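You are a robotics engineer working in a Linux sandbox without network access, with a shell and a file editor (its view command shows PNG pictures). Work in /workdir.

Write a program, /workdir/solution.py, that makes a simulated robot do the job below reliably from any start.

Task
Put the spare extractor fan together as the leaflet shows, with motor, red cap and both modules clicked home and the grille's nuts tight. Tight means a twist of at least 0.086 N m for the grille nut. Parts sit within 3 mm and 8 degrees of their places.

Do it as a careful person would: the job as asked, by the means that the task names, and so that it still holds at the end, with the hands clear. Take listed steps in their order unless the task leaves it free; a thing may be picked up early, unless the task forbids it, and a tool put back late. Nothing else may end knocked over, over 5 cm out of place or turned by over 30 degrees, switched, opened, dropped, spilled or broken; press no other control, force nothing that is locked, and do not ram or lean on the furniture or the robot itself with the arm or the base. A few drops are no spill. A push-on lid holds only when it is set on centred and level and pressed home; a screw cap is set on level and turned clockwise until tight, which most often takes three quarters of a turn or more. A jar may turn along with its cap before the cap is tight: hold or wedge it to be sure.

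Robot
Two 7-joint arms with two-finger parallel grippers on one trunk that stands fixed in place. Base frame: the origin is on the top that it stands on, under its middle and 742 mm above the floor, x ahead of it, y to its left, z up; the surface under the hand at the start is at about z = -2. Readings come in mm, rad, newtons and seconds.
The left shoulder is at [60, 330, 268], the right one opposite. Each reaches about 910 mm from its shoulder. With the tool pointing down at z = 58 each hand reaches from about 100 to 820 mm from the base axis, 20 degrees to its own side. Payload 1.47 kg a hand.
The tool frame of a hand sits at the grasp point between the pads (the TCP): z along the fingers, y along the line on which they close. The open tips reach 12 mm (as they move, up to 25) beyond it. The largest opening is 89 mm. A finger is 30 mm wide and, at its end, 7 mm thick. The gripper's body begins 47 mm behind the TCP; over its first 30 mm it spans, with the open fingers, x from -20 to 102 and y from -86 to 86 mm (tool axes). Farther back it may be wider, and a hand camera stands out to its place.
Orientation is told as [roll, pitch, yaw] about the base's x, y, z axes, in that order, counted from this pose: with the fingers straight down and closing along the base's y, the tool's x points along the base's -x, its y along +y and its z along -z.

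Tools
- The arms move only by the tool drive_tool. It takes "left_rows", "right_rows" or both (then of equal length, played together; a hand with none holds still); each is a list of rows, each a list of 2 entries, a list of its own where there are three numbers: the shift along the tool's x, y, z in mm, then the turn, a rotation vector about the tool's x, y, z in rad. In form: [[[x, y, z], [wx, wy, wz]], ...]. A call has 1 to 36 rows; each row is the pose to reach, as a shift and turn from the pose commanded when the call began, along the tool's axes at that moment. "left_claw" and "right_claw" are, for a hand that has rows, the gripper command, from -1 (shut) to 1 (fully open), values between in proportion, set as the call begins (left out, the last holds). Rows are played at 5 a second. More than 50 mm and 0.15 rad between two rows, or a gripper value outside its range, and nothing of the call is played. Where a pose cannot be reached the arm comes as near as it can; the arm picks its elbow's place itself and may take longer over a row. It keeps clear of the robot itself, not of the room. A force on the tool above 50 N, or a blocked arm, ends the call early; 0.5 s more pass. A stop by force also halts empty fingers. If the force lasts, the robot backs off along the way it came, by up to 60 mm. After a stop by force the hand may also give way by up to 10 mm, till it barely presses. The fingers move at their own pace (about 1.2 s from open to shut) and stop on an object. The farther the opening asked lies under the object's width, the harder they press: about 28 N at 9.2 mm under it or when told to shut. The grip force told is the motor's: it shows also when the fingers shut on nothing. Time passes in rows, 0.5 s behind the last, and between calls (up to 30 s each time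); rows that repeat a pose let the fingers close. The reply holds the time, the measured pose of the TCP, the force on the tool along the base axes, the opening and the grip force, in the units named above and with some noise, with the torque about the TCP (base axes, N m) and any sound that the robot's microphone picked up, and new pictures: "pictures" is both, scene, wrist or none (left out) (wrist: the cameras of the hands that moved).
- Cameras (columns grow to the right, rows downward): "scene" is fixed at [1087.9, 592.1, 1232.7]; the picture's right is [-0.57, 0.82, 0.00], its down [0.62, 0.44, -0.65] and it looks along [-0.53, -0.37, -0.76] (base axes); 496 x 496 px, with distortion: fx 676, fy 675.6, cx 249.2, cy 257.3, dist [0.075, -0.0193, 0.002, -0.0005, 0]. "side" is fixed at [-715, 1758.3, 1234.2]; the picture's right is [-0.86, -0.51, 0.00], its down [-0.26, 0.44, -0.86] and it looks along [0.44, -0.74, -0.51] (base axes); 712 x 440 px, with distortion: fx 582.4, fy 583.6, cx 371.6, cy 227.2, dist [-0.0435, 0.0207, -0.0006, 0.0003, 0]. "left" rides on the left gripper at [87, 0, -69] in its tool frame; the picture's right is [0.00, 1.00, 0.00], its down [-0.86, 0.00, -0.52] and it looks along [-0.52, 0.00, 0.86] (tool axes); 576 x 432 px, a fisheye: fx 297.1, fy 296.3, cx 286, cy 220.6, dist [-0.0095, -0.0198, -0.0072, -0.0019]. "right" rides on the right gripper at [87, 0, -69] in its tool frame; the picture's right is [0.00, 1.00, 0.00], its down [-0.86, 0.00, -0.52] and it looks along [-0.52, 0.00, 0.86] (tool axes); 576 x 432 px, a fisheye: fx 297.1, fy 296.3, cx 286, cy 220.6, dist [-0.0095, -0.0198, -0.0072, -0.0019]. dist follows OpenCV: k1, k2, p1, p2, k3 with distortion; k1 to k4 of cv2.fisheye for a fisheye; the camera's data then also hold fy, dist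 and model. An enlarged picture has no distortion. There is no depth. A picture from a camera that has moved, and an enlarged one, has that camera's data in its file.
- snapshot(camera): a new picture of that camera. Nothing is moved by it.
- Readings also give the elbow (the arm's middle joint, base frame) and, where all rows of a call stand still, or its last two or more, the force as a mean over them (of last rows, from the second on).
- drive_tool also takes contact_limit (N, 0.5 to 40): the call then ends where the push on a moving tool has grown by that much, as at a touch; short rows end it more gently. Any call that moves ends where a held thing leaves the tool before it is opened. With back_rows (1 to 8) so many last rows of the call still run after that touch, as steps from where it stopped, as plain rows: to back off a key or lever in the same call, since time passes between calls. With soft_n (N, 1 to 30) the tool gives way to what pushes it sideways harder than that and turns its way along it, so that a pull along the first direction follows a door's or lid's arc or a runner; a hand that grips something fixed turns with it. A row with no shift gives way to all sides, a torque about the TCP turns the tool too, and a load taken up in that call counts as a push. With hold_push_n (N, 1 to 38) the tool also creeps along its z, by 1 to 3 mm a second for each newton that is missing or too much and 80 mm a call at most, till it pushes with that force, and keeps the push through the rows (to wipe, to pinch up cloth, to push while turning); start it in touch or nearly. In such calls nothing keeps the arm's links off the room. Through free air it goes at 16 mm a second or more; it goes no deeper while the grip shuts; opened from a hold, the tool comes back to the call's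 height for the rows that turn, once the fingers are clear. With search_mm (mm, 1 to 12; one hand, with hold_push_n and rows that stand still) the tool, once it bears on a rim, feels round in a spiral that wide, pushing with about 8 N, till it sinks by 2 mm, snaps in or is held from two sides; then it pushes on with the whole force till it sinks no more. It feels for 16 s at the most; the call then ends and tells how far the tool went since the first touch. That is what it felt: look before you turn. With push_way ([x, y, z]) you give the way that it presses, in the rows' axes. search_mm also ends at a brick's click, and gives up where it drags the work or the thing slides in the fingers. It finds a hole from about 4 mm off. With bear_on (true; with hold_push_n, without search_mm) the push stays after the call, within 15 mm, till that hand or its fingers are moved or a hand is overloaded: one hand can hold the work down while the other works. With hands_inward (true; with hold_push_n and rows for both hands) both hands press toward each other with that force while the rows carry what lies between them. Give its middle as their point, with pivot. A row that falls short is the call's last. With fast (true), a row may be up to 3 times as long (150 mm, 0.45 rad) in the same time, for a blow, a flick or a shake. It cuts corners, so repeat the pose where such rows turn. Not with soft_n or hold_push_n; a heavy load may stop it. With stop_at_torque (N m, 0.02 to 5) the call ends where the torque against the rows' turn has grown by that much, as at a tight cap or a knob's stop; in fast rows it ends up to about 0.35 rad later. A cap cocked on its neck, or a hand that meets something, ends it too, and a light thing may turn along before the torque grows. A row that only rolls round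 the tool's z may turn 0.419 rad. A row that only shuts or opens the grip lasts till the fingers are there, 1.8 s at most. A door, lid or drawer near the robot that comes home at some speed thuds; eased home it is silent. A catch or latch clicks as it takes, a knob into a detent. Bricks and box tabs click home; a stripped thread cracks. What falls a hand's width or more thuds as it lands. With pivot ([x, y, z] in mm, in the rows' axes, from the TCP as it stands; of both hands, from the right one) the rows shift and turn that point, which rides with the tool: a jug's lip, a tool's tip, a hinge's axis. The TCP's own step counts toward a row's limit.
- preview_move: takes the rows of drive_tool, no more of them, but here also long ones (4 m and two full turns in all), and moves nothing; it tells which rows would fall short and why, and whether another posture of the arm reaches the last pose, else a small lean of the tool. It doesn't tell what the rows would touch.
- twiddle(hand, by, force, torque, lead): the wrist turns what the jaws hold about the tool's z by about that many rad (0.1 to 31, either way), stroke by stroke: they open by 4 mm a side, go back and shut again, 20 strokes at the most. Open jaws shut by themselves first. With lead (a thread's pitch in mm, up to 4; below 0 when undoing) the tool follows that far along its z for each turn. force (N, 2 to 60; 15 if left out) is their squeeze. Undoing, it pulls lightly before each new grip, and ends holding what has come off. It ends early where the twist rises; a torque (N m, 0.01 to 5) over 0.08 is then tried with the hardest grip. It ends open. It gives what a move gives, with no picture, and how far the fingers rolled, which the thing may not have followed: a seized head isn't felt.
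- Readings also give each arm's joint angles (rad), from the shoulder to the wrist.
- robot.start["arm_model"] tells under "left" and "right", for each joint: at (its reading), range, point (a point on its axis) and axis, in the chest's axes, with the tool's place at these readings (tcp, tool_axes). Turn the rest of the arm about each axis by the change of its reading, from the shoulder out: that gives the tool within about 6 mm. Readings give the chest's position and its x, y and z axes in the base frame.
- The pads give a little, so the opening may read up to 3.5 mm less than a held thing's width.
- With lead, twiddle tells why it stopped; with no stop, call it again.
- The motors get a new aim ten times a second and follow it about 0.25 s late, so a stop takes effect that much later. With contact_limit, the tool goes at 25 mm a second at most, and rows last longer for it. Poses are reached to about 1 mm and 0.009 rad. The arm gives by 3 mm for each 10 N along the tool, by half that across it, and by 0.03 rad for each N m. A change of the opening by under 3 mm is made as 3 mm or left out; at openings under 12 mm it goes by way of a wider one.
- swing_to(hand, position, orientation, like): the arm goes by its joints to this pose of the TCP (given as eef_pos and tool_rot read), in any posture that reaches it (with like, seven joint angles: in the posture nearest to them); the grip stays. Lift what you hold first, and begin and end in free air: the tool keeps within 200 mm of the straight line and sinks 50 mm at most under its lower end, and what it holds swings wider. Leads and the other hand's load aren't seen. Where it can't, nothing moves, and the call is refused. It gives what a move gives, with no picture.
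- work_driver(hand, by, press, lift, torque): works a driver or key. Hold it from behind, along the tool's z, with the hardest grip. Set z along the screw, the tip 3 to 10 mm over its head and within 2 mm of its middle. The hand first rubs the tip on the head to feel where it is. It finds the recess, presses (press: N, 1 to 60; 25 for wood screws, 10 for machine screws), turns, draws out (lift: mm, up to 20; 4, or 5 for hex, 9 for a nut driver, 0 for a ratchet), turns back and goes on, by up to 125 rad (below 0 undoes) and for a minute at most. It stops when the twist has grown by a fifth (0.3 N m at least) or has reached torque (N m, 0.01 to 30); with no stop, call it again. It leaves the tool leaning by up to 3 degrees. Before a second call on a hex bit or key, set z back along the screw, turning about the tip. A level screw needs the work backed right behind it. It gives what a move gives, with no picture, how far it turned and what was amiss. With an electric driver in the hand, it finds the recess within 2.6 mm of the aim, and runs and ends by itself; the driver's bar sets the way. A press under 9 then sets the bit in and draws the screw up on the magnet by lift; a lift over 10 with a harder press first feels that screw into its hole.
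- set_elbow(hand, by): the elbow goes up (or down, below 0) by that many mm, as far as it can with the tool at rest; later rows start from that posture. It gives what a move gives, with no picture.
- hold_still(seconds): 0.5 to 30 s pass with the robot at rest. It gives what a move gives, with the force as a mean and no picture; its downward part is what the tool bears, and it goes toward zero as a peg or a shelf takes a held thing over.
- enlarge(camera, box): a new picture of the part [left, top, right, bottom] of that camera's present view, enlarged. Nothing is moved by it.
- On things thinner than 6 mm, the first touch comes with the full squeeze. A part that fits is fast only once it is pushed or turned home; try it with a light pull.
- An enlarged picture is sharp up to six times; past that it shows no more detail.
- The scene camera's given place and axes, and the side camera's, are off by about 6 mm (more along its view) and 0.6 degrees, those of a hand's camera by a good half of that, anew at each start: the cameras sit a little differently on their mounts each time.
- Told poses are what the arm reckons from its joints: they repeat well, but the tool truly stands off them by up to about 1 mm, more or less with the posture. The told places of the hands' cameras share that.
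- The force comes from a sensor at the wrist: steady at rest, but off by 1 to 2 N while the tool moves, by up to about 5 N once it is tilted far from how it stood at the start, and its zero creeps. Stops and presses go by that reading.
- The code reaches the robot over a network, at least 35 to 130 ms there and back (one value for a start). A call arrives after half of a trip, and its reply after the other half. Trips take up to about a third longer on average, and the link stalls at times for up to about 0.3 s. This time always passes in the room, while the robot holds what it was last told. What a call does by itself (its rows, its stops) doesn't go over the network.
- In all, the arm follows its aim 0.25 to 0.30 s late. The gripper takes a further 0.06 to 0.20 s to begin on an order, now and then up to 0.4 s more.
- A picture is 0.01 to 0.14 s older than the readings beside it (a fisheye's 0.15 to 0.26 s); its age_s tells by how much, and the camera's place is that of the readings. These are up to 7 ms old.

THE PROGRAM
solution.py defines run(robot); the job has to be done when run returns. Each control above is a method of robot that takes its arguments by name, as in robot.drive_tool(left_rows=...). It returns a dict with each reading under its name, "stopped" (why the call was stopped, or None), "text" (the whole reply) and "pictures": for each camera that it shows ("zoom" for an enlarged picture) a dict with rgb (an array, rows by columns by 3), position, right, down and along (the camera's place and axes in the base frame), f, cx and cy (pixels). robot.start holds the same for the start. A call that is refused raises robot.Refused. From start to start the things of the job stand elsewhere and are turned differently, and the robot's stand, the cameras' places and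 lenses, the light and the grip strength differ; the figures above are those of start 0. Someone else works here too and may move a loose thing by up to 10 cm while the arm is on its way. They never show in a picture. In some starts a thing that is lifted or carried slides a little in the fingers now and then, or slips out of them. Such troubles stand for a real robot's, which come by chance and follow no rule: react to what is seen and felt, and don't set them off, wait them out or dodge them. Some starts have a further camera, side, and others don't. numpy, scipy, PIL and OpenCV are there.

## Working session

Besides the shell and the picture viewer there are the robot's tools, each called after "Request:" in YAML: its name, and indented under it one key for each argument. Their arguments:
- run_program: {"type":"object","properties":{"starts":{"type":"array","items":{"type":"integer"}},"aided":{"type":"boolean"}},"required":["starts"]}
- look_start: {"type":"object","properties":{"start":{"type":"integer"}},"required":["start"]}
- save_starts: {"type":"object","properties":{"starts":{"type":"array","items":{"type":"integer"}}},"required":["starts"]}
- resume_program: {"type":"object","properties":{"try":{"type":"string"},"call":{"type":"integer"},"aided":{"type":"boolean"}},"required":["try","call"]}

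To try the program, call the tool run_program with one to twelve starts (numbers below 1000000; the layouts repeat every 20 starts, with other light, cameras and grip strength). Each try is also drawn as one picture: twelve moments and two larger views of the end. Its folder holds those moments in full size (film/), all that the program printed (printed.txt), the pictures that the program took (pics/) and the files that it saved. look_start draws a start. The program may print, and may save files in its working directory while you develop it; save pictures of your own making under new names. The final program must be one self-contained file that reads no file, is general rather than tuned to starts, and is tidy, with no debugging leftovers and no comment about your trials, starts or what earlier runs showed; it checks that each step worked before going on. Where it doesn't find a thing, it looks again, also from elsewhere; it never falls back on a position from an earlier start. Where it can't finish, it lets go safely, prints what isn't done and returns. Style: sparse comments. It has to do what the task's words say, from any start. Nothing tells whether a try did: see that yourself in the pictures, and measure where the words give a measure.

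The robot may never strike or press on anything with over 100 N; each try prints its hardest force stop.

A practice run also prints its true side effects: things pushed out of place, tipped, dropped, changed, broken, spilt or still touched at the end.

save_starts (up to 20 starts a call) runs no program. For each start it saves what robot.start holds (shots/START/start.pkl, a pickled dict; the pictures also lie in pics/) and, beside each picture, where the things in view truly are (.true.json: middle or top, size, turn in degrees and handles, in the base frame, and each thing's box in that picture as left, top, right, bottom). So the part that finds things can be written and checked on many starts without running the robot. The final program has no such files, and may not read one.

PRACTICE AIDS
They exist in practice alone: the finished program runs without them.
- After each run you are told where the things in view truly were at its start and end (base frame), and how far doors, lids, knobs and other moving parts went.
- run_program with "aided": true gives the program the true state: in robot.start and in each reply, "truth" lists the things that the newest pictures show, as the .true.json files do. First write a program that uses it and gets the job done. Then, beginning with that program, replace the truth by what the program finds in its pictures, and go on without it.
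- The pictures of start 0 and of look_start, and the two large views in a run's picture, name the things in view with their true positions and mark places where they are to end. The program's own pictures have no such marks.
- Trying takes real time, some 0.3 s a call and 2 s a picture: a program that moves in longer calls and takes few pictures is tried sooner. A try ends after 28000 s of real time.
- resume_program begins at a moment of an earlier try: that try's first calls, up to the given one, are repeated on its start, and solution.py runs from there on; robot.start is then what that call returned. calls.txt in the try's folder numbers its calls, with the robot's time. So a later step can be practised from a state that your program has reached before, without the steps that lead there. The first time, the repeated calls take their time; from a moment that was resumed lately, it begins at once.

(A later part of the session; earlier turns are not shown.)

```bash
cd /workdir && cat > tr.sh <<'EOF'
#!/bin/bash
# tr.sh run from to : compact trace between call numbers
awk -v a=$2 -v b=$3 '/^[0-9]/{n=$1} n>=a && n<=b' runs/$1/trace.txt | sed -E 's/stopped in row ([0-9]+) \([a-z]+ hand\): (.{0,28}).*/STOP\1 \2/; s/hold_push_n/push/; s/contact_limit/cl/; s/stop_at_torque/sat/; s/ rows=/r/; s/ t [0-9.]+//; s/preview_move.*(every row|fall short).*/preview \1/; s/ g -?0\.[0-9]//; s/ Tz -?0\.0[0-2]? / /' | cut -c1-${4:-190}
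EOF
chmod +x tr.sh; ./tr.sh 017_start2 0 52; grep -n "50 N\|above 50\|stopped" runs/017_start4/trace.txt runs/017_start16/trace.txt | grep -v "changed by as much\|torque grew" | cut -c1-330
```

```text
1 R r13 > 319.7 -439.7 299.8 | 0.002 0.002 -0.801 F -0.04 -0.45 -0.09 w 88.8 head pan, tilt: [0.173, 1.044]
== find_housing left
2 L r11 claw=1.0 > 334.9 -9.9 300.0 | 0.002 0.176 0.002 F 0.31 -0.26 -0.22 w 88.8 head pan, tilt: [0.173, 1.044]
4 L r8 claw=1.0 > 334.9 129.9 299.8 | -0.002 0.185 0.0 F 0.05 0.3 -0.3 w 88.8 head pan, tilt: [0.173, 1.044]
    fit 0 find_housing housing 261.3 93.7 -8.5 -0.0 0.1 6.2 0.97
7 L r7 claw=1.0 > 276.1 95.2 220.3 | -0.002 0.002 0.096 F 0.24 -0.4 -0.41 w 88.8 head pan, tilt: [0.173, 1.044]
    fit 1 calibrate housing 261.5 93.3 -9.3 -0.1 0.2 6.2 1.00
9 L r16 claw=1.0 > 217.0 121.6 170.2 | -0.002 0.0 1.298 F 0.27 -0.24 -0.37 w 88.8 head pan, tilt: [0.173, 1.044]
    fit 2 calibrate housing 262.5 91.7 -9.6 -0.2 0.0 6.2 1.00
11 L r15 claw=1.0 > 274.8 144.0 169.7 | 0.002 -0.002 2.595 F -0.2 -0.03 0.01 w 88.8 head pan, tilt: [0.173, 1.044]
    fit 3 calibrate housing 265.5 91.4 -8.9 -0.1 -0.1 6.1 0.90
13 L r25 claw=-0.64 > 309.3 166.5 90.1 | 0.002 0.0 -1.471 F 0.15 0.17 -0.44 w 16.0 head pan, tilt: [0.173, 1.044]
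14 L r17 cl=3 > 310.2 165.9 67.5 | 0.002 0.0 -1.471 F -0.2 0.2 0.0 w 16.0 head pan, tilt: [0.173, 1.044] STOP10 the force on the tool change
15 L r6 push=4 > 310.5 165.7 67.4 | 0.002 0.0 -1.471 F -0.33 0.88 3.68 w 16.0 head pan, tilt: [0.173, 1.044]
16 L r6 push=1 > 309.6 165.5 67.7 | 0.002 0.0 -1.471 F -0.21 0.11 1.04 w 16.0 head pan, tilt: [0.173, 1.044]
17 L r5 > 309.8 166.1 168.9 | 0.002 0.0 -1.471 F -0.37 0.3 0.52 w 16.0 head pan, tilt: [0.173, 1.044]
  # calibrate left mount 0.4 2.1 -0.9 -0.1 -0.3 0.4 housing 263.6 93.0 -7.3 0.0 0.0 5.6
== take left motor
18 L r36 claw=1.0 > 329.6 161.3 300.4 | 0.001 0.131 1.042 F 0.0 0.3 -0.1 w 88.8 head pan, tilt: [0.173, 1.044]
19 L r14 claw=1.0 > 335.4 159.8 300.2 | -0.004 0.185 -0.251 F 0.01 0.29 -0.21 w 88.8 head pan, tilt: [0.173, 1.044]
21 L r8 claw=1.0 > 335.1 299.6 299.8 | 0.002 0.18 0.19 F -0.25 0.52 -0.31 w 88.8 head pan, tilt: [0.173, 1.044]
    fit 4 find_part motor 202.6 288.9 -3.2 0.1 0.0 5.5 0.96
24 preview every row
  # best_grip [ 2.74 -0.28]
25 L r29 claw=1.0 > 210.1 287.1 185.4 | 0.0 -0.277 2.84 F 0.36 0.27 -0.95 w 88.8 head pan, tilt: [0.173, 1.044]
    fit 5 take motor 202.8 287.9 -3.3 -0.1 0.0 -1.5 0.97
27 L r5 > 209.3 285.5 94.6 | 0.002 -0.277 2.712 F 0.23 0.28 -0.75 w 88.8 head pan, tilt: [0.173, 1.044]
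    fit 6 take motor 201.7 288.4 -3.9 0.5 1.3 -1.2 0.82
    fit 7 take motor 203.1 287.8 -2.8 -0.2 -0.3 -2.2 0.97
29 L r4 claw=0.35 > 209.5 284.7 88.0 | 0.002 -0.278 2.703 F 0.08 0.27 -0.32 w 60.0 head pan, tilt: [0.173, 1.044]
30 L r10 cl=6 > 209.5 285.2 40.8 | 0.002 -0.28 2.705 F -0.4 0.3 -0.3 w 60.0 head pan, tilt: [0.173, 1.044]
31 L r2 claw=-0.37 > 209.5 285.1 41.0 | 0.002 -0.278 2.705 F -0.39 0.32 0.03 w 39.6 g 27.6 head pan, tilt: [0.173, 1.044]
    fit 8 look_in_hand motor 202.5 287.8 -2.6 -0.0 -0.2 -2.0 0.95
  # look_in_hand motor -4.7 0.4 -44.0 -6.3 -14.9 -156.2
== insert left motor
33 L r16 > 271.2 91.1 140.2 | 0.003 -0.283 2.838 F 0.11 0.08 -1.51 w 39.6 g 28.0 head pan, tilt: [0.173, 1.044]
    fit 9 look_in_hand motor 263.8 92.8 96.5 -0.2 -0.0 5.2 1.00
  # look_in_hand motor -4.9 0.4 -44.1 -6.4 -15.0 -156.6
    fit 10 locate_housing housing 264.3 93.0 -7.2 -0.0 -0.1 5.5 1.00
36 L r3 > 271.7 91.1 132.2 | 0.002 -0.283 2.838 F -0.14 0.45 -1.46 w 39.6 g 27.4 head pan, tilt: [0.173, 1.044]
37 L r15 cl=5 > 271.7 91.4 57.2 | 0.002 -0.284 2.838 F 0.0 0.3 -1.7 w 39.6 g 28.2 head pan, tilt: [0.173, 1.044]
38 L r10 push=4 > 272.6 91.2 48.8 | 0.004 -0.286 2.838 F 0.14 0.78 0.68 w 39.6 g 27.4 head pan, tilt: [0.173, 1.044]
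  # height_over_seat motor 8.4 rel 0.8 -0.2 8.4 -0.2 0.2 -0.3
  # height_over_seat motor 8.4 rel 0.8 -0.2 8.4 -0.2 0.2 -0.3
  # height_over_seat motor 8.4 rel 0.8 -0.2 8.4 -0.2 0.2 -0.3
== click_home left motor
39 L r6 push=10 > 272.9 91.6 46.2 | 0.005 -0.279 2.838 F 0.6 0.29 7.91 Tz -0.08 w 39.6 g 27.9 head pan, tilt: [0.173, 1.044]
40 L r6 push=16 > 272.9 91.6 46.1 | 0.003 -0.279 2.838 F 0.56 0.34 14.37 Tz 0.08 w 39.6 g 27.7 head pan, tilt: [0.173, 1.044]
41 L r6 push=1 > 271.2 91.7 46.1 | 0.0 -0.284 2.84 F 0.12 1.58 0.33 Tz 0.03 w 39.6 g 28.4 head pan, tilt: [0.173, 1.044]
42 L r2 claw=0.16 > 272.2 91.5 46.3 | 0.0 -0.284 2.84 F -0.18 0.42 -0.26 w 51.6 head pan, tilt: [0.173, 1.044]
43 L r7 > 266.8 93.2 69.6 | -0.005 -0.002 2.841 F -0.16 0.24 -0.05 w 51.6 head pan, tilt: [0.173, 1.044]
44 L r2 claw=-0.55 > 266.8 93.1 69.6 | -0.005 -0.002 2.841 F -0.21 0.18 -0.08 w 19.6 head pan, tilt: [0.173, 1.044]
45 L r10 push=4 > 266.9 92.9 59.1 | -0.004 -0.002 2.841 F -0.78 0.3 1.96 w 19.6 head pan, tilt: [0.173, 1.044]
46 L r6 push=16 > 266.4 91.9 58.8 | 0.005 -0.002 2.84 F -3.47 -1.24 15.78 w 20.4 g 1.0 head pan, tilt: [0.173, 1.044]
47 L r6 push=24 > 266.3 91.7 58.7 | 0.005 0.002 2.84 F -2.02 -0.92 24.3 w 20.8 g 2.5 head pan, tilt: [0.173, 1.044]
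48 L r6 push=31 > 266.2 91.4 58.5 | 0.015 0.004 2.84 F -2.92 -2.42 30.28 w 20.8 g 6.7 head pan, tilt: [0.173, 1.044]
49 L r6 push=38 > 266.2 91.5 58.8 | 0.017 0.004 2.838 F -3.5 -1.98 37.86 Tz 0.07 w 17.2 g 3.1 head pan, tilt: [0.173, 1.044]
!! Trying the motor again: the motor did not click home.
== recover left
50 L r6 push=1 > 265.6 94.0 59.3 | 0.011 -0.002 2.842 F -0.2 0.0 0.3 w 20.4 head pan, tilt: [0.173, 1.044] STOP3 the held thing left the tool
51 L r2 claw=-0.27 > 265.5 94.0 59.3 | 0.011 -0.002 2.842 F -0.38 -0.03 -0.09 w 32.4 head pan, tilt: [0.173, 1.044]
52 L r6 > 265.5 93.7 190.1 | 0.011 -0.002 2.842 F -0.52 0.13 0.42 w 32.4 head pan, tilt: [0.173, 1.044]
== take left motor
runs/017_start4/trace.txt:22:23 preview_move {'stopped': None, 'text': 'every row is in reach', 'every row is in reach': '', 'pictures': {}}
runs/017_start4/trace.txt:62:55 preview_move {'stopped': None, 'text': 'every row is in reach', 'every row is in reach': '', 'pictures': {}}
runs/017_start4/trace.txt:77:67 preview_move {'stopped': None, 'text': 'every row is in reach', 'every row is in reach': '', 'pictures': {}}
runs/017_start4/trace.txt:109:91 preview_move {'stopped': None, 'text': 'every row is in reach', 'every row is in reach': '', 'pictures': {}}
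runs/017_start4/trace.txt:144:116 preview_move {'stopped': None, 'text': 'every row is in reach', 'every row is in reach': '', 'pictures': {}}
runs/017_start4/trace.txt:188:151 preview_move {'stopped': None, 'text': 'every row is in reach', 'every row is in reach': '', 'pictures': {}}
runs/017_start4/trace.txt:224:177 L  rows=6 hold_push_n=31 > 357.1 -145.9 86.9 | 0.003 -0.012 -1.712 F 0.1 0.4 1.2 Tz -0.01 w 13.7 g 0.1 t 313.1 head pan, tilt: [-0.265, 1.168] heard: snap stops so far: 1, the hardest at 50 N stopped in row 3 (left hand): the force on the tool passed its limit at 50 N (the readings are from afte
runs/017_start4/trace.txt:225:178 L  rows=6 hold_push_n=1 > 360.8 -152.7 87.6 | 0.005 -0.012 -1.712 F 0.15 0.25 0.58 Tz -0.02 w 13.7 g 0.1 t 315.0 head pan, tilt: [-0.265, 1.168] stops so far: 1, the hardest at 50 N
runs/017_start4/trace.txt:226:179 L  rows=5 > 361.2 -152.1 189.5 | 0.005 -0.012 -1.712 F 0.19 0.21 0.35 Tz -0.02 w 13.7 g 0.1 t 316.6 head pan, tilt: [-0.265, 1.168] stops so far: 1, the hardest at 50 N
runs/017_start4/trace.txt:227:180 L  rows=36 > 320.0 439.7 299.0 | 0.004 0.0 0.797 F 0.5 -0.2 0.1 Tz -0.01 w 13.7 g 0.1 t 324.4 head pan, tilt: [-0.265, 1.168] stops so far: 1, the hardest at 50 N
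runs/017_start4/trace.txt:228:181 L  rows=2 > 320.0 439.4 299.0 | 0.004 -0.002 0.797 F 0.33 -0.09 0.09 Tz -0.02 w 13.7 g 0.0 t 325.4 head pan, tilt: [-0.265, 1.168] stops so far: 1, the hardest at 50 N
runs/017_start4/trace.txt:229:182 R  rows=15 claw=1.0 > 385.9 -78.4 219.8 | 0.0 0.0 -0.099 F -0.18 0.07 0.5 Tz 0.01 w 88.8 g 0.1 t 329.0 head pan, tilt: [-0.265, 1.168] stops so far: 1, the hardest at 50 N
runs/017_start4/trace.txt:231:184 R  rows=16 claw=1.0 > 325.8 -104.3 169.8 | 0.002 0.0 -1.304 F -0.22 -0.2 0.77 Tz 0.02 w 88.8 g 0.1 t 333.0 head pan, tilt: [-0.265, 1.168] stops so far: 1, the hardest at 50 N
runs/017_start4/trace.txt:233:186 R  rows=15 claw=1.0 > 383.4 -127.1 169.7 | -0.005 -0.002 -2.601 F -0.35 -0.05 0.82 Tz 0.01 w 88.8 g 0.1 t 336.9 head pan, tilt: [-0.265, 1.168] stops so far: 1, the hardest at 50 N
runs/017_start4/trace.txt:235:188 R  rows=24 claw=-0.64 > 307.6 -138.9 90.7 | -0.002 0.003 1.45 F 0.09 0.11 0.3 Tz 0.0 w 16.1 g 0.1 t 343.5 head pan, tilt: [-0.265, 1.168] stops so far: 1, the hardest at 50 N
runs/017_start4/trace.txt:237:190 R  rows=6 hold_push_n=4 > 308.3 -138.7 67.6 | -0.003 0.002 1.45 F -0.02 -1.27 3.48 Tz 0.02 w 15.6 g 0.0 t 347.9 head pan, tilt: [-0.265, 1.168] stops so far: 1, the hardest at 50 N
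runs/017_start4/trace.txt:238:191 R  rows=6 hold_push_n=1 > 307.9 -139.6 67.6 | -0.002 0.003 1.45 F -0.24 -0.12 1.33 Tz 0.01 w 16.1 g 0.2 t 349.7 head pan, tilt: [-0.265, 1.168] stops so far: 1, the hardest at 50 N
runs/017_start4/trace.txt:239:192 R  rows=5 > 308.0 -139.1 169.9 | -0.002 0.003 1.45 F -0.77 -0.36 1.27 Tz 0.0 w 16.1 g 0.1 t 351.2 head pan, tilt: [-0.265, 1.168] stops so far: 1, the hardest at 50 N
runs/017_start4/trace.txt:242:193 R  rows=36 claw=1.0 > 328.4 -154.7 300.2 | 0.0 0.138 -1.05 F -0.4 -0.4 1.0 Tz -0.01 w 88.8 g 0.0 t 359.1 head pan, tilt: [-0.265, 1.168] stops so far: 1, the hardest at 50 N
runs/017_start4/trace.txt:243:194 R  rows=14 claw=1.0 > 335.1 -160.2 300.3 | 0.002 0.185 0.252 F -0.76 -0.52 1.15 Tz 0.01 w 88.8 g 0.0 t 362.5 head pan, tilt: [-0.265, 1.168] stops so far: 1, the hardest at 50 N
runs/017_start4/trace.txt:244:196 R  rows=8 claw=1.0 > 335.4 -300.2 299.8 | 0.002 0.177 -0.191 F -0.79 -0.83 1.04 Tz -0.02 w 88.8 g 0.0 t 364.7 head pan, tilt: [-0.265, 1.168] stops so far: 1, the hardest at 50 N
runs/017_start4/trace.txt:246:199 preview_move {'stopped': None, 'text': 'every row is in reach', 'every row is in reach': '', 'pictures': {}}
runs/017_start4/trace.txt:248:200 R  rows=27 claw=1.0 > 356.9 -370.5 186.4 | -0.004 0.0 -2.693 F -0.02 -0.01 0.52 Tz 0.0 w 88.8 g 0.1 t 371.1 head pan, tilt: [-0.265, 1.168] stops so far: 1, the hardest at 50 N
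runs/017_start4/trace.txt:250:202 R  rows=5 > 358.0 -370.6 77.4 | -0.002 0.0 -2.693 F -0.1 -0.09 0.36 Tz 0.01 w 88.8 g 0.3 t 372.8 head pan, tilt: [-0.265, 1.168] stops so far: 1, the hardest at 50 N
runs/017_start4/trace.txt:253:204 R  rows=4 claw=0.35 > 357.2 -370.6 70.4 | -0.004 0.0 -2.693 F -0.23 0.04 1.02 Tz 0.01 w 60.0 g 0.1 t 374.3 head pan, tilt: [-0.265, 1.168] stops so far: 1, the hardest at 50 N
runs/017_start4/trace.txt:254:205 R  rows=4 contact_limit=6 > 357.5 -370.8 52.0 | -0.002 0.0 -2.693 F -0.5 0.1 1.2 Tz 0.01 w 60.0 g 0.1 t 375.7 head pan, tilt: [-0.265, 1.168] stops so far: 1, the hardest at 50 N
runs/017_start4/trace.txt:255:206 R  rows=2 claw=-0.37 > 357.4 -370.9 51.9 | -0.004 0.0 -2.693 F -0.55 0.16 1.37 Tz 0.11 w 39.6 g 27.4 t 377.3 head pan, tilt: [-0.265, 1.168] stops so far: 1, the hardest at 50 N
runs/017_start4/trace.txt:259:208 L  rows=14 claw=1.0 > 378.4 136.8 219.2 | -0.751 0.3 0.098 F 0.88 -0.25 -0.72 Tz -0.06 w 88.3 g 0.1 t 381.8 head pan, tilt: [-0.265, 1.168] stops so far: 1, the hardest at 50 N
runs/017_start4/trace.txt:261:210 R  rows=35 > 366.4 -76.4 151.6 | -0.009 0.002 0.518 F -0.05 0.19 -0.57 Tz 0.01 w 39.1 g 27.9 t 389.5 head pan, tilt: [-0.265, 1.168] stops so far: 1, the hardest at 50 N
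runs/017_start4/trace.txt:266:213 R  rows=3 > 367.9 -78.1 148.7 | -0.009 0.0 0.492 F -0.52 0.16 -0.5 Tz 0.02 w 39.1 g 28.2 t 390.9 head pan, tilt: [-0.265, 1.168] stops so far: 1, the hardest at 50 N
runs/017_start4/trace.txt:267:214 R  rows=6 contact_limit=5 > 368.3 -77.3 120.4 | -0.003 -0.005 0.492 F -0.3 -0.2 -0.4 Tz 0.0 w 39.1 g 27.8 t 392.7 head pan, tilt: [-0.265, 1.168] stops so far: 1, the hardest at 50 N
runs/017_start4/trace.txt:268:215 R  rows=11 hold_push_n=4 > 367.5 -77.3 113.1 | -0.002 -0.003 0.492 F -0.48 0.09 -0.45 Tz 0.01 w 39.1 g 28.0 t 395.5 head pan, tilt: [-0.265, 1.168] stops so far: 1, the hardest at 50 N
runs/017_start4/trace.txt:270:216 R  rows=6 hold_push_n=8 > 367.6 -77.7 102.8 | -0.002 -0.005 0.492 F -1.13 -0.82 5.32 Tz 0.16 w 39.1 g 28.3 t 397.3 head pan, tilt: [-0.265, 1.168] stops so far: 1, the hardest at 50 N
runs/017_start4/trace.txt:273:217 R  rows=6 hold_push_n=1 > 367.4 -77.5 103.4 | -0.002 -0.005 0.492 F -0.35 0.16 -0.46 Tz 0.01 w 39.1 g 28.2 t 399.1 head pan, tilt: [-0.265, 1.168] stops so far: 1, the hardest at 50 N
runs/017_start4/trace.txt:274:218 R  rows=2 claw=0.15 > 367.4 -77.5 103.4 | -0.002 -0.005 0.492 F -0.31 0.09 0.55 Tz 0.02 w 50.9 g 0.1 t 400.5 head pan, tilt: [-0.265, 1.168] stops so far: 1, the hardest at 50 N
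runs/017_start4/trace.txt:275:219 R  rows=5 > 368.0 -77.4 189.6 | -0.002 -0.003 0.492 F -0.54 -0.15 1.25 Tz 0.0 w 50.9 g 0.0 t 402.1 head pan, tilt: [-0.265, 1.168] stops so far: 1, the hardest at 50 N
runs/017_start4/trace.txt:276:220 L  rows=15 > 319.8 439.6 300.4 | 0.0 0.002 0.796 F 0.15 0.32 0.04 Tz -0.01 w 88.3 g 0.1 t 405.7 head pan, tilt: [-0.265, 1.168] stops so far: 1, the hardest at 50 N
runs/017_start4/trace.txt:278:221 R  rows=9 claw=1.0 > 334.9 -159.7 300.0 | -0.002 0.18 0.255 F -0.99 -0.57 0.98 Tz 0.0 w 88.8 g 0.0 t 408.1 head pan, tilt: [-0.265, 1.168] stops so far: 1, the hardest at 50 N
runs/017_start4/trace.txt:279:223 R  rows=8 claw=1.0 > 335.0 -299.7 300.9 | -0.002 0.178 -0.192 F -0.59 -0.28 0.98 Tz 0.01 w 88.8 g 0.0 t 410.3 head pan, tilt: [-0.265, 1.168] stops so far: 1, the hardest at 50 N
runs/017_start4/trace.txt:281:226 preview_move {'stopped': None, 'text': 'every row is in reach', 'every row is in reach': '', 'pictures': {}}
runs/017_start4/trace.txt:283:227 R  rows=23 claw=1.0 > 247.3 -295.7 186.7 | 0.0 -0.12 -2.096 F -0.34 0.14 0.6 Tz 0.02 w 88.8 g 0.1 t 416.4 head pan, tilt: [-0.265, 1.168] stops so far: 1, the hardest at 50 N
runs/017_start4/trace.txt:285:229 R  rows=6 > 247.0 -296.5 49.9 | 0.0 -0.12 -2.095 F 0.08 0.1 0.37 Tz 0.01 w 88.8 g 0.2 t 418.3 head pan, tilt: [-0.265, 1.168] stops so far: 1, the hardest at 50 N
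runs/017_start4/trace.txt:288:231 R  rows=4 claw=0.03 > 246.9 -296.4 42.6 | 0.0 -0.122 -2.095 F -0.42 -0.01 0.77 Tz 0.01 w 45.6 g 0.1 t 419.8 head pan, tilt: [-0.265, 1.168] stops so far: 1, the hardest at 50 N
runs/017_start4/trace.txt:289:232 R  rows=4 contact_limit=6 > 247.2 -296.3 25.9 | -0.002 -0.122 -2.095 F -0.4 0.0 1.1 Tz 0.01 w 45.6 g 0.1 t 421.2 head pan, tilt: [-0.265, 1.168] stops so far: 1, the hardest at 50 N
runs/017_start4/trace.txt:290:233 R  rows=2 claw=-0.69 > 247.2 -296.3 25.9 | 0.0 -0.122 -2.095 F -0.47 -0.06 1.14 Tz 0.02 w 25.9 g 27.6 t 422.8 head pan, tilt: [-0.265, 1.168] stops so far: 1, the hardest at 50 N
runs/017_start4/trace.txt:294:235 R  rows=21 > 408.9 -154.0 125.7 | 0.0 -0.129 -0.641 F -0.23 0.27 0.25 Tz 0.0 w 25.9 g 28.0 t 427.6 head pan, tilt: [-0.265, 1.168] stops so far: 1, the hardest at 50 N
runs/017_start4/trace.txt:298:238 R  rows=3 > 411.3 -155.3 117.9 | -0.003 -0.121 -0.641 F 0.06 0.32 0.43 Tz 0.01 w 25.9 g 27.7 t 429.0 head pan, tilt: [-0.265, 1.168] stops so far: 1, the hardest at 50 N
runs/017_start4/trace.txt:299:239 R  rows=1 contact_limit=5 > 411.4 -155.2 114.8 | -0.003 -0.121 -0.641 F -0.2 0.4 0.3 Tz 0.01 w 25.9 g 27.6 t 429.8 head pan, tilt: [-0.265, 1.168] stops so far: 1, the hardest at 50 N
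< truncated lines 112-450 >
...s=2 > 432.6 79.8 111.0 | 0.002 0.005 -1.679 F 0.1 0.0 0.4 Tz 0.0 w 37.7 g 0.0 t 609.2 stops so far: 1, the hardest at 50 N
runs/017_start16/trace.txt:404:340 R  rows=7 > 432.8 80.0 111.4 | -0.002 -0.007 0.686 F 0.5 0.3 0.1 Tz 0.0 w 37.7 g 0.1 t 611.6 stops so far: 1, the hardest at 50 N
runs/017_start16/trace.txt:405:341 R  rows=1 > 431.6 79.2 105.2 | 0.0 -0.005 0.684 F 0.2 0.2 0.3 Tz 0.0 w 37.7 g 0.0 t 612.4 stops so far: 1, the hardest at 50 N
runs/017_start16/trace.txt:406:342 R  rows=2 claw=-0.69 > 431.4 79.5 105.3 | 0.002 -0.005 0.684 F -0.13 0.82 0.42 Tz -0.01 w 25.2 g 29.0 t 614.0 stops so far: 1, the hardest at 50 N
runs/017_start16/trace.txt:407:343 R  rows=29 hold_push_n=4 stop_at_torque=0.12 > 433.5 78.8 104.6 | 0.005 -0.007 -1.818 F -0.7 -1.1 4.5 Tz 0.02 w 25.2 g 28.0 t 620.4 stops so far: 1, the hardest at 50 N
runs/017_start16/trace.txt:408:344 R  rows=6 hold_push_n=1 > 432.6 78.8 104.9 | 0.005 -0.007 -1.815 F 1.0 -0.9 1.36 Tz 0.01 w 25.2 g 28.3 t 622.2 stops so far: 1, the hardest at 50 N
runs/017_start16/trace.txt:409:345 R  rows=2 claw=-0.16 > 432.0 79.4 104.7 | 0.005 -0.007 -1.815 F 0.62 -0.2 0.36 Tz -0.01 w 37.7 g 0.1 t 623.6 stops so far: 1, the hardest at 50 N
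runs/017_start16/trace.txt:410:346 R  rows=7 > 432.5 79.5 104.6 | -0.014 -0.005 0.684 F 0.3 0.3 0.1 Tz -0.01 w 37.7 g 0.0 t 625.9 stops so far: 1, the hardest at 50 N
runs/017_start16/trace.txt:411:347 R  rows=1 > 431.8 80.3 105.6 | -0.014 0.003 0.684 F 0.0 0.0 0.2 Tz -0.01 w 37.7 g 0.1 t 626.7 stops so far: 1, the hardest at 50 N
runs/017_start16/trace.txt:412:348 R  rows=2 claw=-0.69 > 432.2 80.0 105.7 | -0.014 0.005 0.684 F 0.99 -0.83 0.5 Tz -0.01 w 25.9 g 28.0 t 628.3 stops so far: 1, the hardest at 50 N
runs/017_start16/trace.txt:413:349 R  rows=7 stop_at_torque=0.08 > 431.4 80.3 105.2 | 0.002 -0.014 -1.821 F -1.1 0.6 0.1 Tz -0.02 w 25.7 g 28.4 t 630.8 stops so far: 1, the hardest at 50 N
runs/017_start16/trace.txt:414:350 R  rows=2 claw=-0.15 > 431.9 80.2 105.3 | 0.009 -0.019 -1.819 F -0.1 0.38 0.08 Tz 0.0 w 37.9 g 0.0 t 632.2 stops so far: 1, the hardest at 50 N
runs/017_start16/trace.txt:415:351 R  rows=7 > 431.4 81.1 105.2 | -0.019 0.003 0.682 F 0.2 0.0 0.1 Tz 0.0 w 37.9 g 0.0 t 634.3 stops so far: 1, the hardest at 50 N
runs/017_start16/trace.txt:416:352 R  rows=1 > 432.1 79.5 105.5 | -0.005 0.003 0.681 F 0.0 0.5 -0.3 Tz -0.01 w 37.9 g 0.0 t 635.1 stops so far: 1, the hardest at 50 N
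runs/017_start16/trace.txt:417:353 R  rows=2 claw=-0.69 > 432.0 79.5 105.8 | -0.003 0.003 0.681 F -0.63 1.27 0.33 Tz 0.0 w 25.9 g 27.9 t 636.8 stops so far: 1, the hardest at 50 N
runs/017_start16/trace.txt:418:354 R  rows=7 stop_at_torque=0.08 > 433.1 79.7 105.3 | -0.004 -0.002 -1.822 F 0.3 -1.0 0.2 Tz 0.0 w 25.9 g 27.8 t 638.8 stops so far: 1, the hardest at 50 N
runs/017_start16/trace.txt:419:355 R  rows=2 claw=-0.15 > 432.3 78.9 105.2 | -0.004 -0.002 -1.822 F 0.46 -0.08 -0.03 Tz 0.0 w 37.9 g 0.0 t 640.2 stops so far: 1, the hardest at 50 N
runs/017_start16/trace.txt:420:356 R  rows=7 > 432.9 78.9 105.2 | 0.0 0.002 0.681 F 0.0 0.0 0.2 Tz 0.0 w 37.9 g 0.0 t 642.5 stops so far: 1, the hardest at 50 N
runs/017_start16/trace.txt:421:357 R  rows=1 > 432.7 79.3 105.3 | 0.002 0.002 0.679 F -0.1 0.3 0.2 Tz 0.0 w 37.9 g 0.1 t 643.3 stops so far: 1, the hardest at 50 N
runs/017_start16/trace.txt:422:358 R  rows=2 claw=-0.69 > 432.8 79.2 105.2 | 0.002 0.002 0.679 F 0.17 0.18 0.21 Tz 0.01 w 25.7 g 27.7 t 644.9 stops so far: 1, the hardest at 50 N
runs/017_start16/trace.txt:423:359 R  rows=7 stop_at_torque=0.08 > 432.5 78.4 104.7 | 0.0 0.002 -1.819 F 0.2 0.2 0.1 Tz -0.02 w 25.7 g 28.1 t 646.9 stops so far: 1, the hardest at 50 N
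runs/017_start16/trace.txt:424:360 R  rows=2 claw=-0.15 > 433.0 78.8 105.6 | 0.0 0.002 -1.819 F 0.37 0.07 -0.18 Tz -0.01 w 37.7 g 0.0 t 648.3 stops so far: 1, the hardest at 50 N
runs/017_start16/trace.txt:425:361 R  rows=7 > 433.4 78.5 105.4 | -0.002 -0.002 0.684 F 0.3 -0.1 0.2 Tz 0.0 w 37.7 g 0.0 t 650.6 stops so far: 1, the hardest at 50 N
runs/017_start16/trace.txt:426:362 R  rows=1 > 433.0 78.8 105.3 | 0.0 0.0 0.682 F 0.2 -0.1 0.2 Tz 0.0 w 37.7 g 0.0 t 651.5 stops so far: 1, the hardest at 50 N
runs/017_start16/trace.txt:427:363 R  rows=2 claw=-0.69 > 432.9 79.0 105.3 | 0.0 0.0 0.682 F 0.12 0.16 0.41 Tz 0.0 w 25.7 g 27.4 t 653.1 stops so far: 1, the hardest at 50 N
runs/017_start16/trace.txt:428:364 R  rows=7 stop_at_torque=0.08 > 432.8 78.2 104.9 | -0.003 0.0 -1.815 F 0.6 -0.1 0.0 Tz -0.02 w 25.7 g 28.4 t 655.9 stops so far: 1, the hardest at 50 N
runs/017_start16/trace.txt:429:365 R  rows=2 claw=-0.15 > 433.0 79.0 105.1 | -0.003 0.0 -1.815 F 0.18 0.13 -0.61 Tz 0.0 w 37.2 g 0.1 t 658.1 stops so far: 1, the hardest at 50 N
runs/017_start16/trace.txt:430:366 R  rows=7 > 433.1 79.1 105.9 | -0.002 0.0 0.68 F 0.1 0.0 0.1 Tz -0.01 w 37.2 g 0.1 t 660.4 stops so far: 1, the hardest at 50 N
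runs/017_start16/trace.txt:431:367 R  rows=1 > 432.8 79.2 105.7 | -0.002 0.0 0.679 F 0.0 0.1 0.1 Tz 0.0 w 37.2 g 0.0 t 661.2 stops so far: 1, the hardest at 50 N
runs/017_start16/trace.txt:432:368 R  rows=2 claw=-0.69 > 433.0 79.1 105.7 | -0.002 0.0 0.679 F 0.31 -0.17 0.18 Tz -0.02 w 25.7 g 27.8 t 662.6 stops so far: 1, the hardest at 50 N
runs/017_start16/trace.txt:433:369 R  rows=7 stop_at_torque=0.08 > 432.2 79.3 105.0 | -0.002 0.001 -1.813 F 0.0 1.1 0.2 Tz -0.01 w 25.7 g 27.8 t 665.8 stops so far: 1, the hardest at 50 N
runs/017_start16/trace.txt:434:370 R  rows=2 claw=-0.15 > 432.9 78.7 105.6 | -0.002 0.001 -1.813 F 0.13 0.31 -0.21 Tz 0.0 w 37.2 g 0.0 t 668.0 stops so far: 1, the hardest at 50 N
runs/017_start16/trace.txt:435:371 R  rows=7 > 433.1 79.2 105.3 | -0.002 0.0 0.686 F 0.5 -0.1 0.3 Tz 0.0 w 37.2 g 0.2 t 670.4 stops so far: 1, the hardest at 50 N
runs/017_start16/trace.txt:436:372 R  rows=1 > 432.7 79.3 105.2 | 0.0 0.002 0.684 F 0.5 0.0 0.4 Tz 0.0 w 37.2 g 0.1 t 671.2 stops so far: 1, the hardest at 50 N
runs/017_start16/trace.txt:437:373 R  rows=2 claw=-0.69 > 432.5 79.5 106.2 | 0.0 0.0 0.684 F -0.1 0.5 0.92 Tz -0.01 w 25.7 g 27.7 t 672.8 stops so far: 1, the hardest at 50 N
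runs/017_start16/trace.txt:438:374 R  rows=7 stop_at_torque=0.08 > 432.5 78.8 105.8 | -0.002 0.002 -1.817 F 0.0 -0.6 0.6 Tz -0.01 w 25.7 g 27.8 t 674.8 stops so far: 1, the hardest at 50 N
runs/017_start16/trace.txt:439:375 R  rows=2 claw=-0.15 > 432.5 78.8 105.7 | -0.002 0.002 -1.817 F -0.04 -0.41 0.46 Tz 0.0 w 37.7 g 0.0 t 676.2 stops so far: 1, the hardest at 50 N
runs/017_start16/trace.txt:440:376 R  rows=7 > 433.1 78.9 105.5 | 0.0 0.002 0.684 F 0.0 0.1 0.3 Tz 0.0 w 37.7 g 0.1 t 678.5 stops so far: 1, the hardest at 50 N
runs/017_start16/trace.txt:441:377 R  rows=1 > 432.8 79.1 105.3 | 0.0 0.002 0.682 F 0.0 0.1 0.3 Tz 0.0 w 37.7 g 0.0 t 679.3 stops so far: 1, the hardest at 50 N
runs/017_start16/trace.txt:442:378 R  rows=2 claw=-0.69 > 432.9 79.1 105.3 | 0.0 0.002 0.68 F 0.06 0.03 0.57 Tz -0.01 w 25.9 g 28.2 t 680.7 stops so far: 1, the hardest at 50 N
runs/017_start16/trace.txt:443:379 R  rows=7 stop_at_torque=0.08 > 432.7 77.7 105.1 | 0.0 0.002 -1.815 F -0.2 0.3 -1.2 Tz -0.01 w 25.9 g 27.4 t 683.9 stops so far: 1, the hardest at 50 N
runs/017_start16/trace.txt:444:380 R  rows=2 claw=-0.15 > 432.7 79.3 106.0 | 0.0 0.0 -1.815 F 0.21 0.15 -0.3 Tz 0.0 w 37.9 g 0.1 t 686.1 stops so far: 1, the hardest at 50 N
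runs/017_start16/trace.txt:445:381 R  rows=7 > 433.0 78.9 105.9 | -0.001 -0.002 0.682 F 0.3 -0.3 0.4 Tz -0.01 w 37.9 g 0.0 t 688.5 stops so far: 1, the hardest at 50 N
runs/017_start16/trace.txt:446:382 R  rows=1 > 432.6 79.2 105.6 | -0.002 0.0 0.681 F 0.1 -0.2 0.4 Tz -0.01 w 37.9 g 0.0 t 689.3 stops so far: 1, the hardest at 50 N
runs/017_start16/trace.txt:447:383 R  rows=2 claw=-0.69 > 432.8 79.1 105.7 | -0.002 0.0 0.681 F 0.42 -0.23 0.49 Tz -0.01 w 25.7 g 28.1 t 690.9 stops so far: 1, the hardest at 50 N
runs/017_start16/trace.txt:448:384 R  rows=7 stop_at_torque=0.08 > 432.1 78.7 105.0 | -0.002 0.0 -1.819 F -0.1 0.2 -0.8 Tz -0.02 w 25.7 g 28.1 t 694.1 stops so far: 1, the hardest at 50 N
runs/017_start16/trace.txt:449:385 R  rows=2 claw=-0.15 > 432.9 79.4 106.4 | -0.002 0.0 -1.819 F 0.28 0.29 -0.31 Tz 0.0 w 37.9 g 0.1 t 696.3 stops so far: 1, the hardest at 50 N
runs/017_start16/trace.txt:450:386 R  rows=7 > 433.0 79.2 106.1 | -0.003 -0.002 0.688 F 0.4 0.5 0.3 Tz 0.0 w 37.9 g 0.1 t 698.5 stops so far: 1, the hardest at 50 N
runs/017_start16/trace.txt:451:387 R  rows=1 > 432.7 79.4 106.1 | 0.0 0.0 0.684 F 0.5 0.2 0.1 Tz 0.0 w 37.9 g 0.0 t 699.3 stops so far: 1, the hardest at 50 N
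runs/017_start16/trace.txt:452:388 R  rows=2 claw=-0.69 > 432.8 79.3 106.0 | -0.002 0.0 0.684 F 0.74 0.1 0.06 Tz 0.0 w 25.7 g 27.8 t 700.9 stops so far: 1, the hardest at 50 N
runs/017_start16/trace.txt:453:389 R  rows=7 stop_at_torque=0.08 > 432.6 79.6 105.5 | 0.0 0.004 -1.815 F -0.3 -1.2 0.6 Tz -0.01 w 25.7 g 27.9 t 702.9 stops so far: 1, the hardest at 50 N
runs/017_start16/trace.txt:454:390 R  rows=2 claw=-0.15 > 432.6 79.7 105.4 | 0.0 0.004 -1.815 F 0.32 -0.17 0.49 Tz 0.0 w 37.7 g 0.0 t 704.3 stops so far: 1, the hardest at 50 N
runs/017_start16/trace.txt:455:391 R  rows=7 > 432.8 79.1 106.1 | -0.003 -0.002 0.686 F 0.1 0.0 -0.1 Tz -0.01 w 37.7 g 0.2 t 706.6 stops so far: 1, the hardest at 50 N
runs/017_start16/trace.txt:456:392 R  rows=1 > 432.3 79.4 105.7 | -0.001 -0.002 0.684 F 0.2 0.0 -0.2 Tz 0.0 w 37.7 g 0.0 t 707.5 stops so far: 1, the hardest at 50 N
runs/017_start16/trace.txt:457:393 R  rows=2 claw=-0.69 > 432.3 79.7 105.9 | -0.001 -0.002 0.684 F -0.08 0.54 0.17 Tz 0.01 w 25.7 g 28.7 t 708.9 stops so far: 1, the hardest at 50 N
runs/017_start16/trace.txt:458:394 R  rows=7 stop_at_torque=0.08 > 432.5 78.7 105.3 | -0.001 0.001 -1.819 F 0.5 -0.4 0.5 Tz 0.01 w 25.7 g 27.6 t 710.9 stops so far: 1, the hardest at 50 N
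runs/017_start16/trace.txt:459:395 R  rows=2 claw=-0.15 > 432.1 79.4 105.3 | -0.002 0.002 -1.817 F 0.47 -0.2 0.55 Tz -0.01 w 37.2 g 0.1 t 712.3 stops so far: 1, the hardest at 50 N
runs/017_start16/trace.txt:460:396 R  rows=7 > 433.4 79.0 106.0 | -0.002 -0.002 0.683 F 0.0 0.0 0.1 Tz -0.01 w 37.2 g 0.1 t 714.6 stops so far: 1, the hardest at 50 N
runs/017_start16/trace.txt:461:397 R  rows=1 > 432.9 79.0 105.5 | 0.0 0.0 0.681 F 0.1 0.0 0.0 Tz 0.0 w 37.2 g 0.0 t 715.4 stops so far: 1, the hardest at 50 N
runs/017_start16/trace.txt:462:398 R  rows=2 claw=-0.69 > 433.2 78.9 105.6 | -0.002 -0.002 0.681 F 0.49 -0.33 0.27 Tz -0.02 w 25.7 g 28.1 t 717.0 stops so far: 1, the hardest at 50 N
runs/017_start16/trace.txt:463:399 R  rows=7 stop_at_torque=0.08 > 432.0 79.0 105.0 | 0.0 0.005 -1.815 F -0.3 0.0 0.0 Tz -0.02 w 25.7 g 27.2 t 720.2 stops so far: 1, the hardest at 50 N
runs/017_start16/trace.txt:464:400 R  rows=2 claw=-0.15 > 432.6 79.3 105.7 | -0.002 0.005 -1.815 F 0.25 -0.05 -0.19 Tz -0.01 w 37.7 g 0.1 t 722.4 stops so far: 1, the hardest at 50 N
runs/017_start16/trace.txt:465:401 R  rows=7 > 433.0 79.6 105.7 | -0.003 0.0 0.687 F 0.4 -0.2 0.7 Tz 0.0 w 37.7 g 0.0 t 724.8 stops so far: 1, the hardest at 50 N
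runs/017_start16/trace.txt:466:402 R  rows=1 > 432.7 79.6 105.4 | -0.004 0.0 0.685 F 0.31 -0.08 0.64 Tz 0.0 w 37.7 g 0.1 t 725.6 stops so far: 1, the hardest at 50 N
runs/017_start16/trace.txt:467:403 R  rows=2 claw=-0.69 > 432.4 79.8 105.4 | -0.004 0.0 0.686 F -0.03 0.41 0.73 Tz 0.0 w 25.7 g 28.2 t 727.2 stops so far: 1, the hardest at 50 N
runs/017_start16/trace.txt:468:404 R  rows=7 stop_at_torque=0.08 > 432.8 78.9 105.3 | 0.005 0.002 -1.812 F 0.0 0.3 -1.3 Tz -0.01 w 25.7 g 28.2 t 730.4 stops so far: 1, the hardest at 50 N
runs/017_start16/trace.txt:469:405 R  rows=2 claw=-0.15 > 432.2 79.8 105.0 | -0.003 0.004 -1.814 F 0.33 -0.03 -0.35 Tz -0.01 w 37.9 g 0.3 t 732.6 stops so far: 1, the hardest at 50 N
runs/017_start16/trace.txt:470:406 R  rows=7 > 433.0 79.5 105.5 | 0.0 0.0 0.683 F 0.7 -0.5 0.6 Tz -0.01 w 37.9 g 0.0 t 734.9 stops so far: 1, the hardest at 50 N
runs/017_start16/trace.txt:471:407 R  rows=1 > 432.9 79.6 105.5 | 0.0 0.0 0.686 F 0.6 -0.2 0.7 Tz -0.01 w 37.9 g 0.1 t 735.7 stops so far: 1, the hardest at 50 N
runs/017_start16/trace.txt:472:408 R  rows=2 claw=-0.69 > 433.3 79.3 105.6 | 0.0 0.0 0.686 F 1.27 -0.59 0.64 Tz -0.01 w 25.9 g 28.3 t 737.3 stops so far: 1, the hardest at 50 N
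runs/017_start16/trace.txt:473:409 R  rows=29 hold_push_n=9 stop_at_torque=0.12 > 432.6 78.6 105.0 | 0.004 0.004 -1.815 F -0.8 -3.7 10.1 Tz 0.01 w 25.9 g 28.2 t 743.7 stops so far: 1, the hardest at 50 N
runs/017_start16/trace.txt:474:410 R  rows=6 hold_push_n=1 > 432.6 79.5 105.1 | 0.002 0.002 -1.813 F 0.73 -1.05 1.09 Tz -0.01 w 25.9 g 27.8 t 745.5 stops so far: 1, the hardest at 50 N
runs/017_start16/trace.txt:475:411 R  rows=2 claw=-0.15 > 432.4 79.8 106.0 | 0.002 0.002 -1.813 F 0.29 0.14 0.09 Tz -0.01 w 37.9 g 0.0 t 746.9 stops so far: 1, the hardest at 50 N
runs/017_start16/trace.txt:476:412 R  rows=7 > 432.8 80.0 105.8 | -0.004 0.0 0.679 F 0.8 -0.1 0.5 Tz -0.01 w 37.9 g 0.0 t 749.2 stops so far: 1, the hardest at 50 N
runs/017_start16/trace.txt:477:413 R  rows=1 > 432.9 79.9 105.6 | -0.002 0.002 0.675 F 0.6 0.0 0.5 Tz -0.01 w 37.9 g 0.0 t 750.0 stops so far: 1, the hardest at 50 N
runs/017_start16/trace.txt:478:414 R  rows=2 claw=-0.69 > 432.7 80.1 105.7 | -0.002 0.0 0.675 F 0.18 0.28 0.65 Tz 0.01 w 25.7 g 27.5 t 751.6 stops so far: 1, the hardest at 50 N
runs/017_start16/trace.txt:480:416 R  rows=6 hold_push_n=1 > 433.4 81.2 105.3 | 0.004 0.003 -0.51 F 0.5 -1.52 0.98 Tz 0.03 w 25.7 g 27.6 t 757.5 stops so far: 1, the hardest at 50 N
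runs/017_start16/trace.txt:481:417 R  rows=2 claw=-0.15 > 433.3 81.1 105.2 | 0.004 0.003 -0.51 F 0.45 0.16 0.51 Tz 0.0 w 37.7 g 0.0 t 758.9 stops so far: 1, the hardest at 50 N
runs/017_start16/trace.txt:482:418 R  rows=4 > 433.5 81.0 105.5 | 0.005 -0.003 0.686 F 0.6 -0.1 0.4 Tz 0.0 w 37.7 g 0.0 t 760.5 stops so far: 1, the hardest at 50 N
runs/017_start16/trace.txt:483:419 R  rows=1 > 433.1 79.8 105.4 | 0.005 -0.003 0.684 F 0.0 0.2 0.0 Tz 0.0 w 37.7 g 0.1 t 761.3 stops so far: 1, the hardest at 50 N
runs/017_start16/trace.txt:484:420 R  rows=2 claw=-0.69 > 432.9 80.0 105.5 | -0.004 -0.004 0.684 F 0.17 0.34 0.15 Tz 0.13 w 25.2 g 28.1 t 762.9 stops so far: 1, the hardest at 50 N
runs/017_start16/trace.txt:486:422 R  rows=6 hold_push_n=1 > 433.7 80.7 105.0 | 0.0 -0.014 0.56 F -0.02 -0.8 0.96 Tz 0.15 w 25.7 g 27.7 t 766.7 stops so far: 1, the hardest at 50 N
runs/017_start16/trace.txt:487:423 R  rows=2 claw=-0.15 > 433.7 80.7 105.0 | 0.0 -0.014 0.56 F 0.4 -0.01 0.01 Tz -0.01 w 37.7 g 0.1 t 768.1 stops so far: 1, the hardest at 50 N
runs/017_start16/trace.txt:488:424 R  rows=5 > 433.4 81.0 190.0 | 0.0 -0.014 0.56 F 0.04 -0.14 0.52 Tz -0.01 w 37.7 g 0.0 t 769.7 stops so far: 1, the hardest at 50 N
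runs/017_start16/trace.txt:490:425 R  rows=20 > 317.9 -439.2 300.1 | 0.002 0.004 -0.806 F 0.18 -0.43 0.51 Tz 0.0 w 37.7 g 0.1 t 774.3 stops so far: 1, the hardest at 50 N
```

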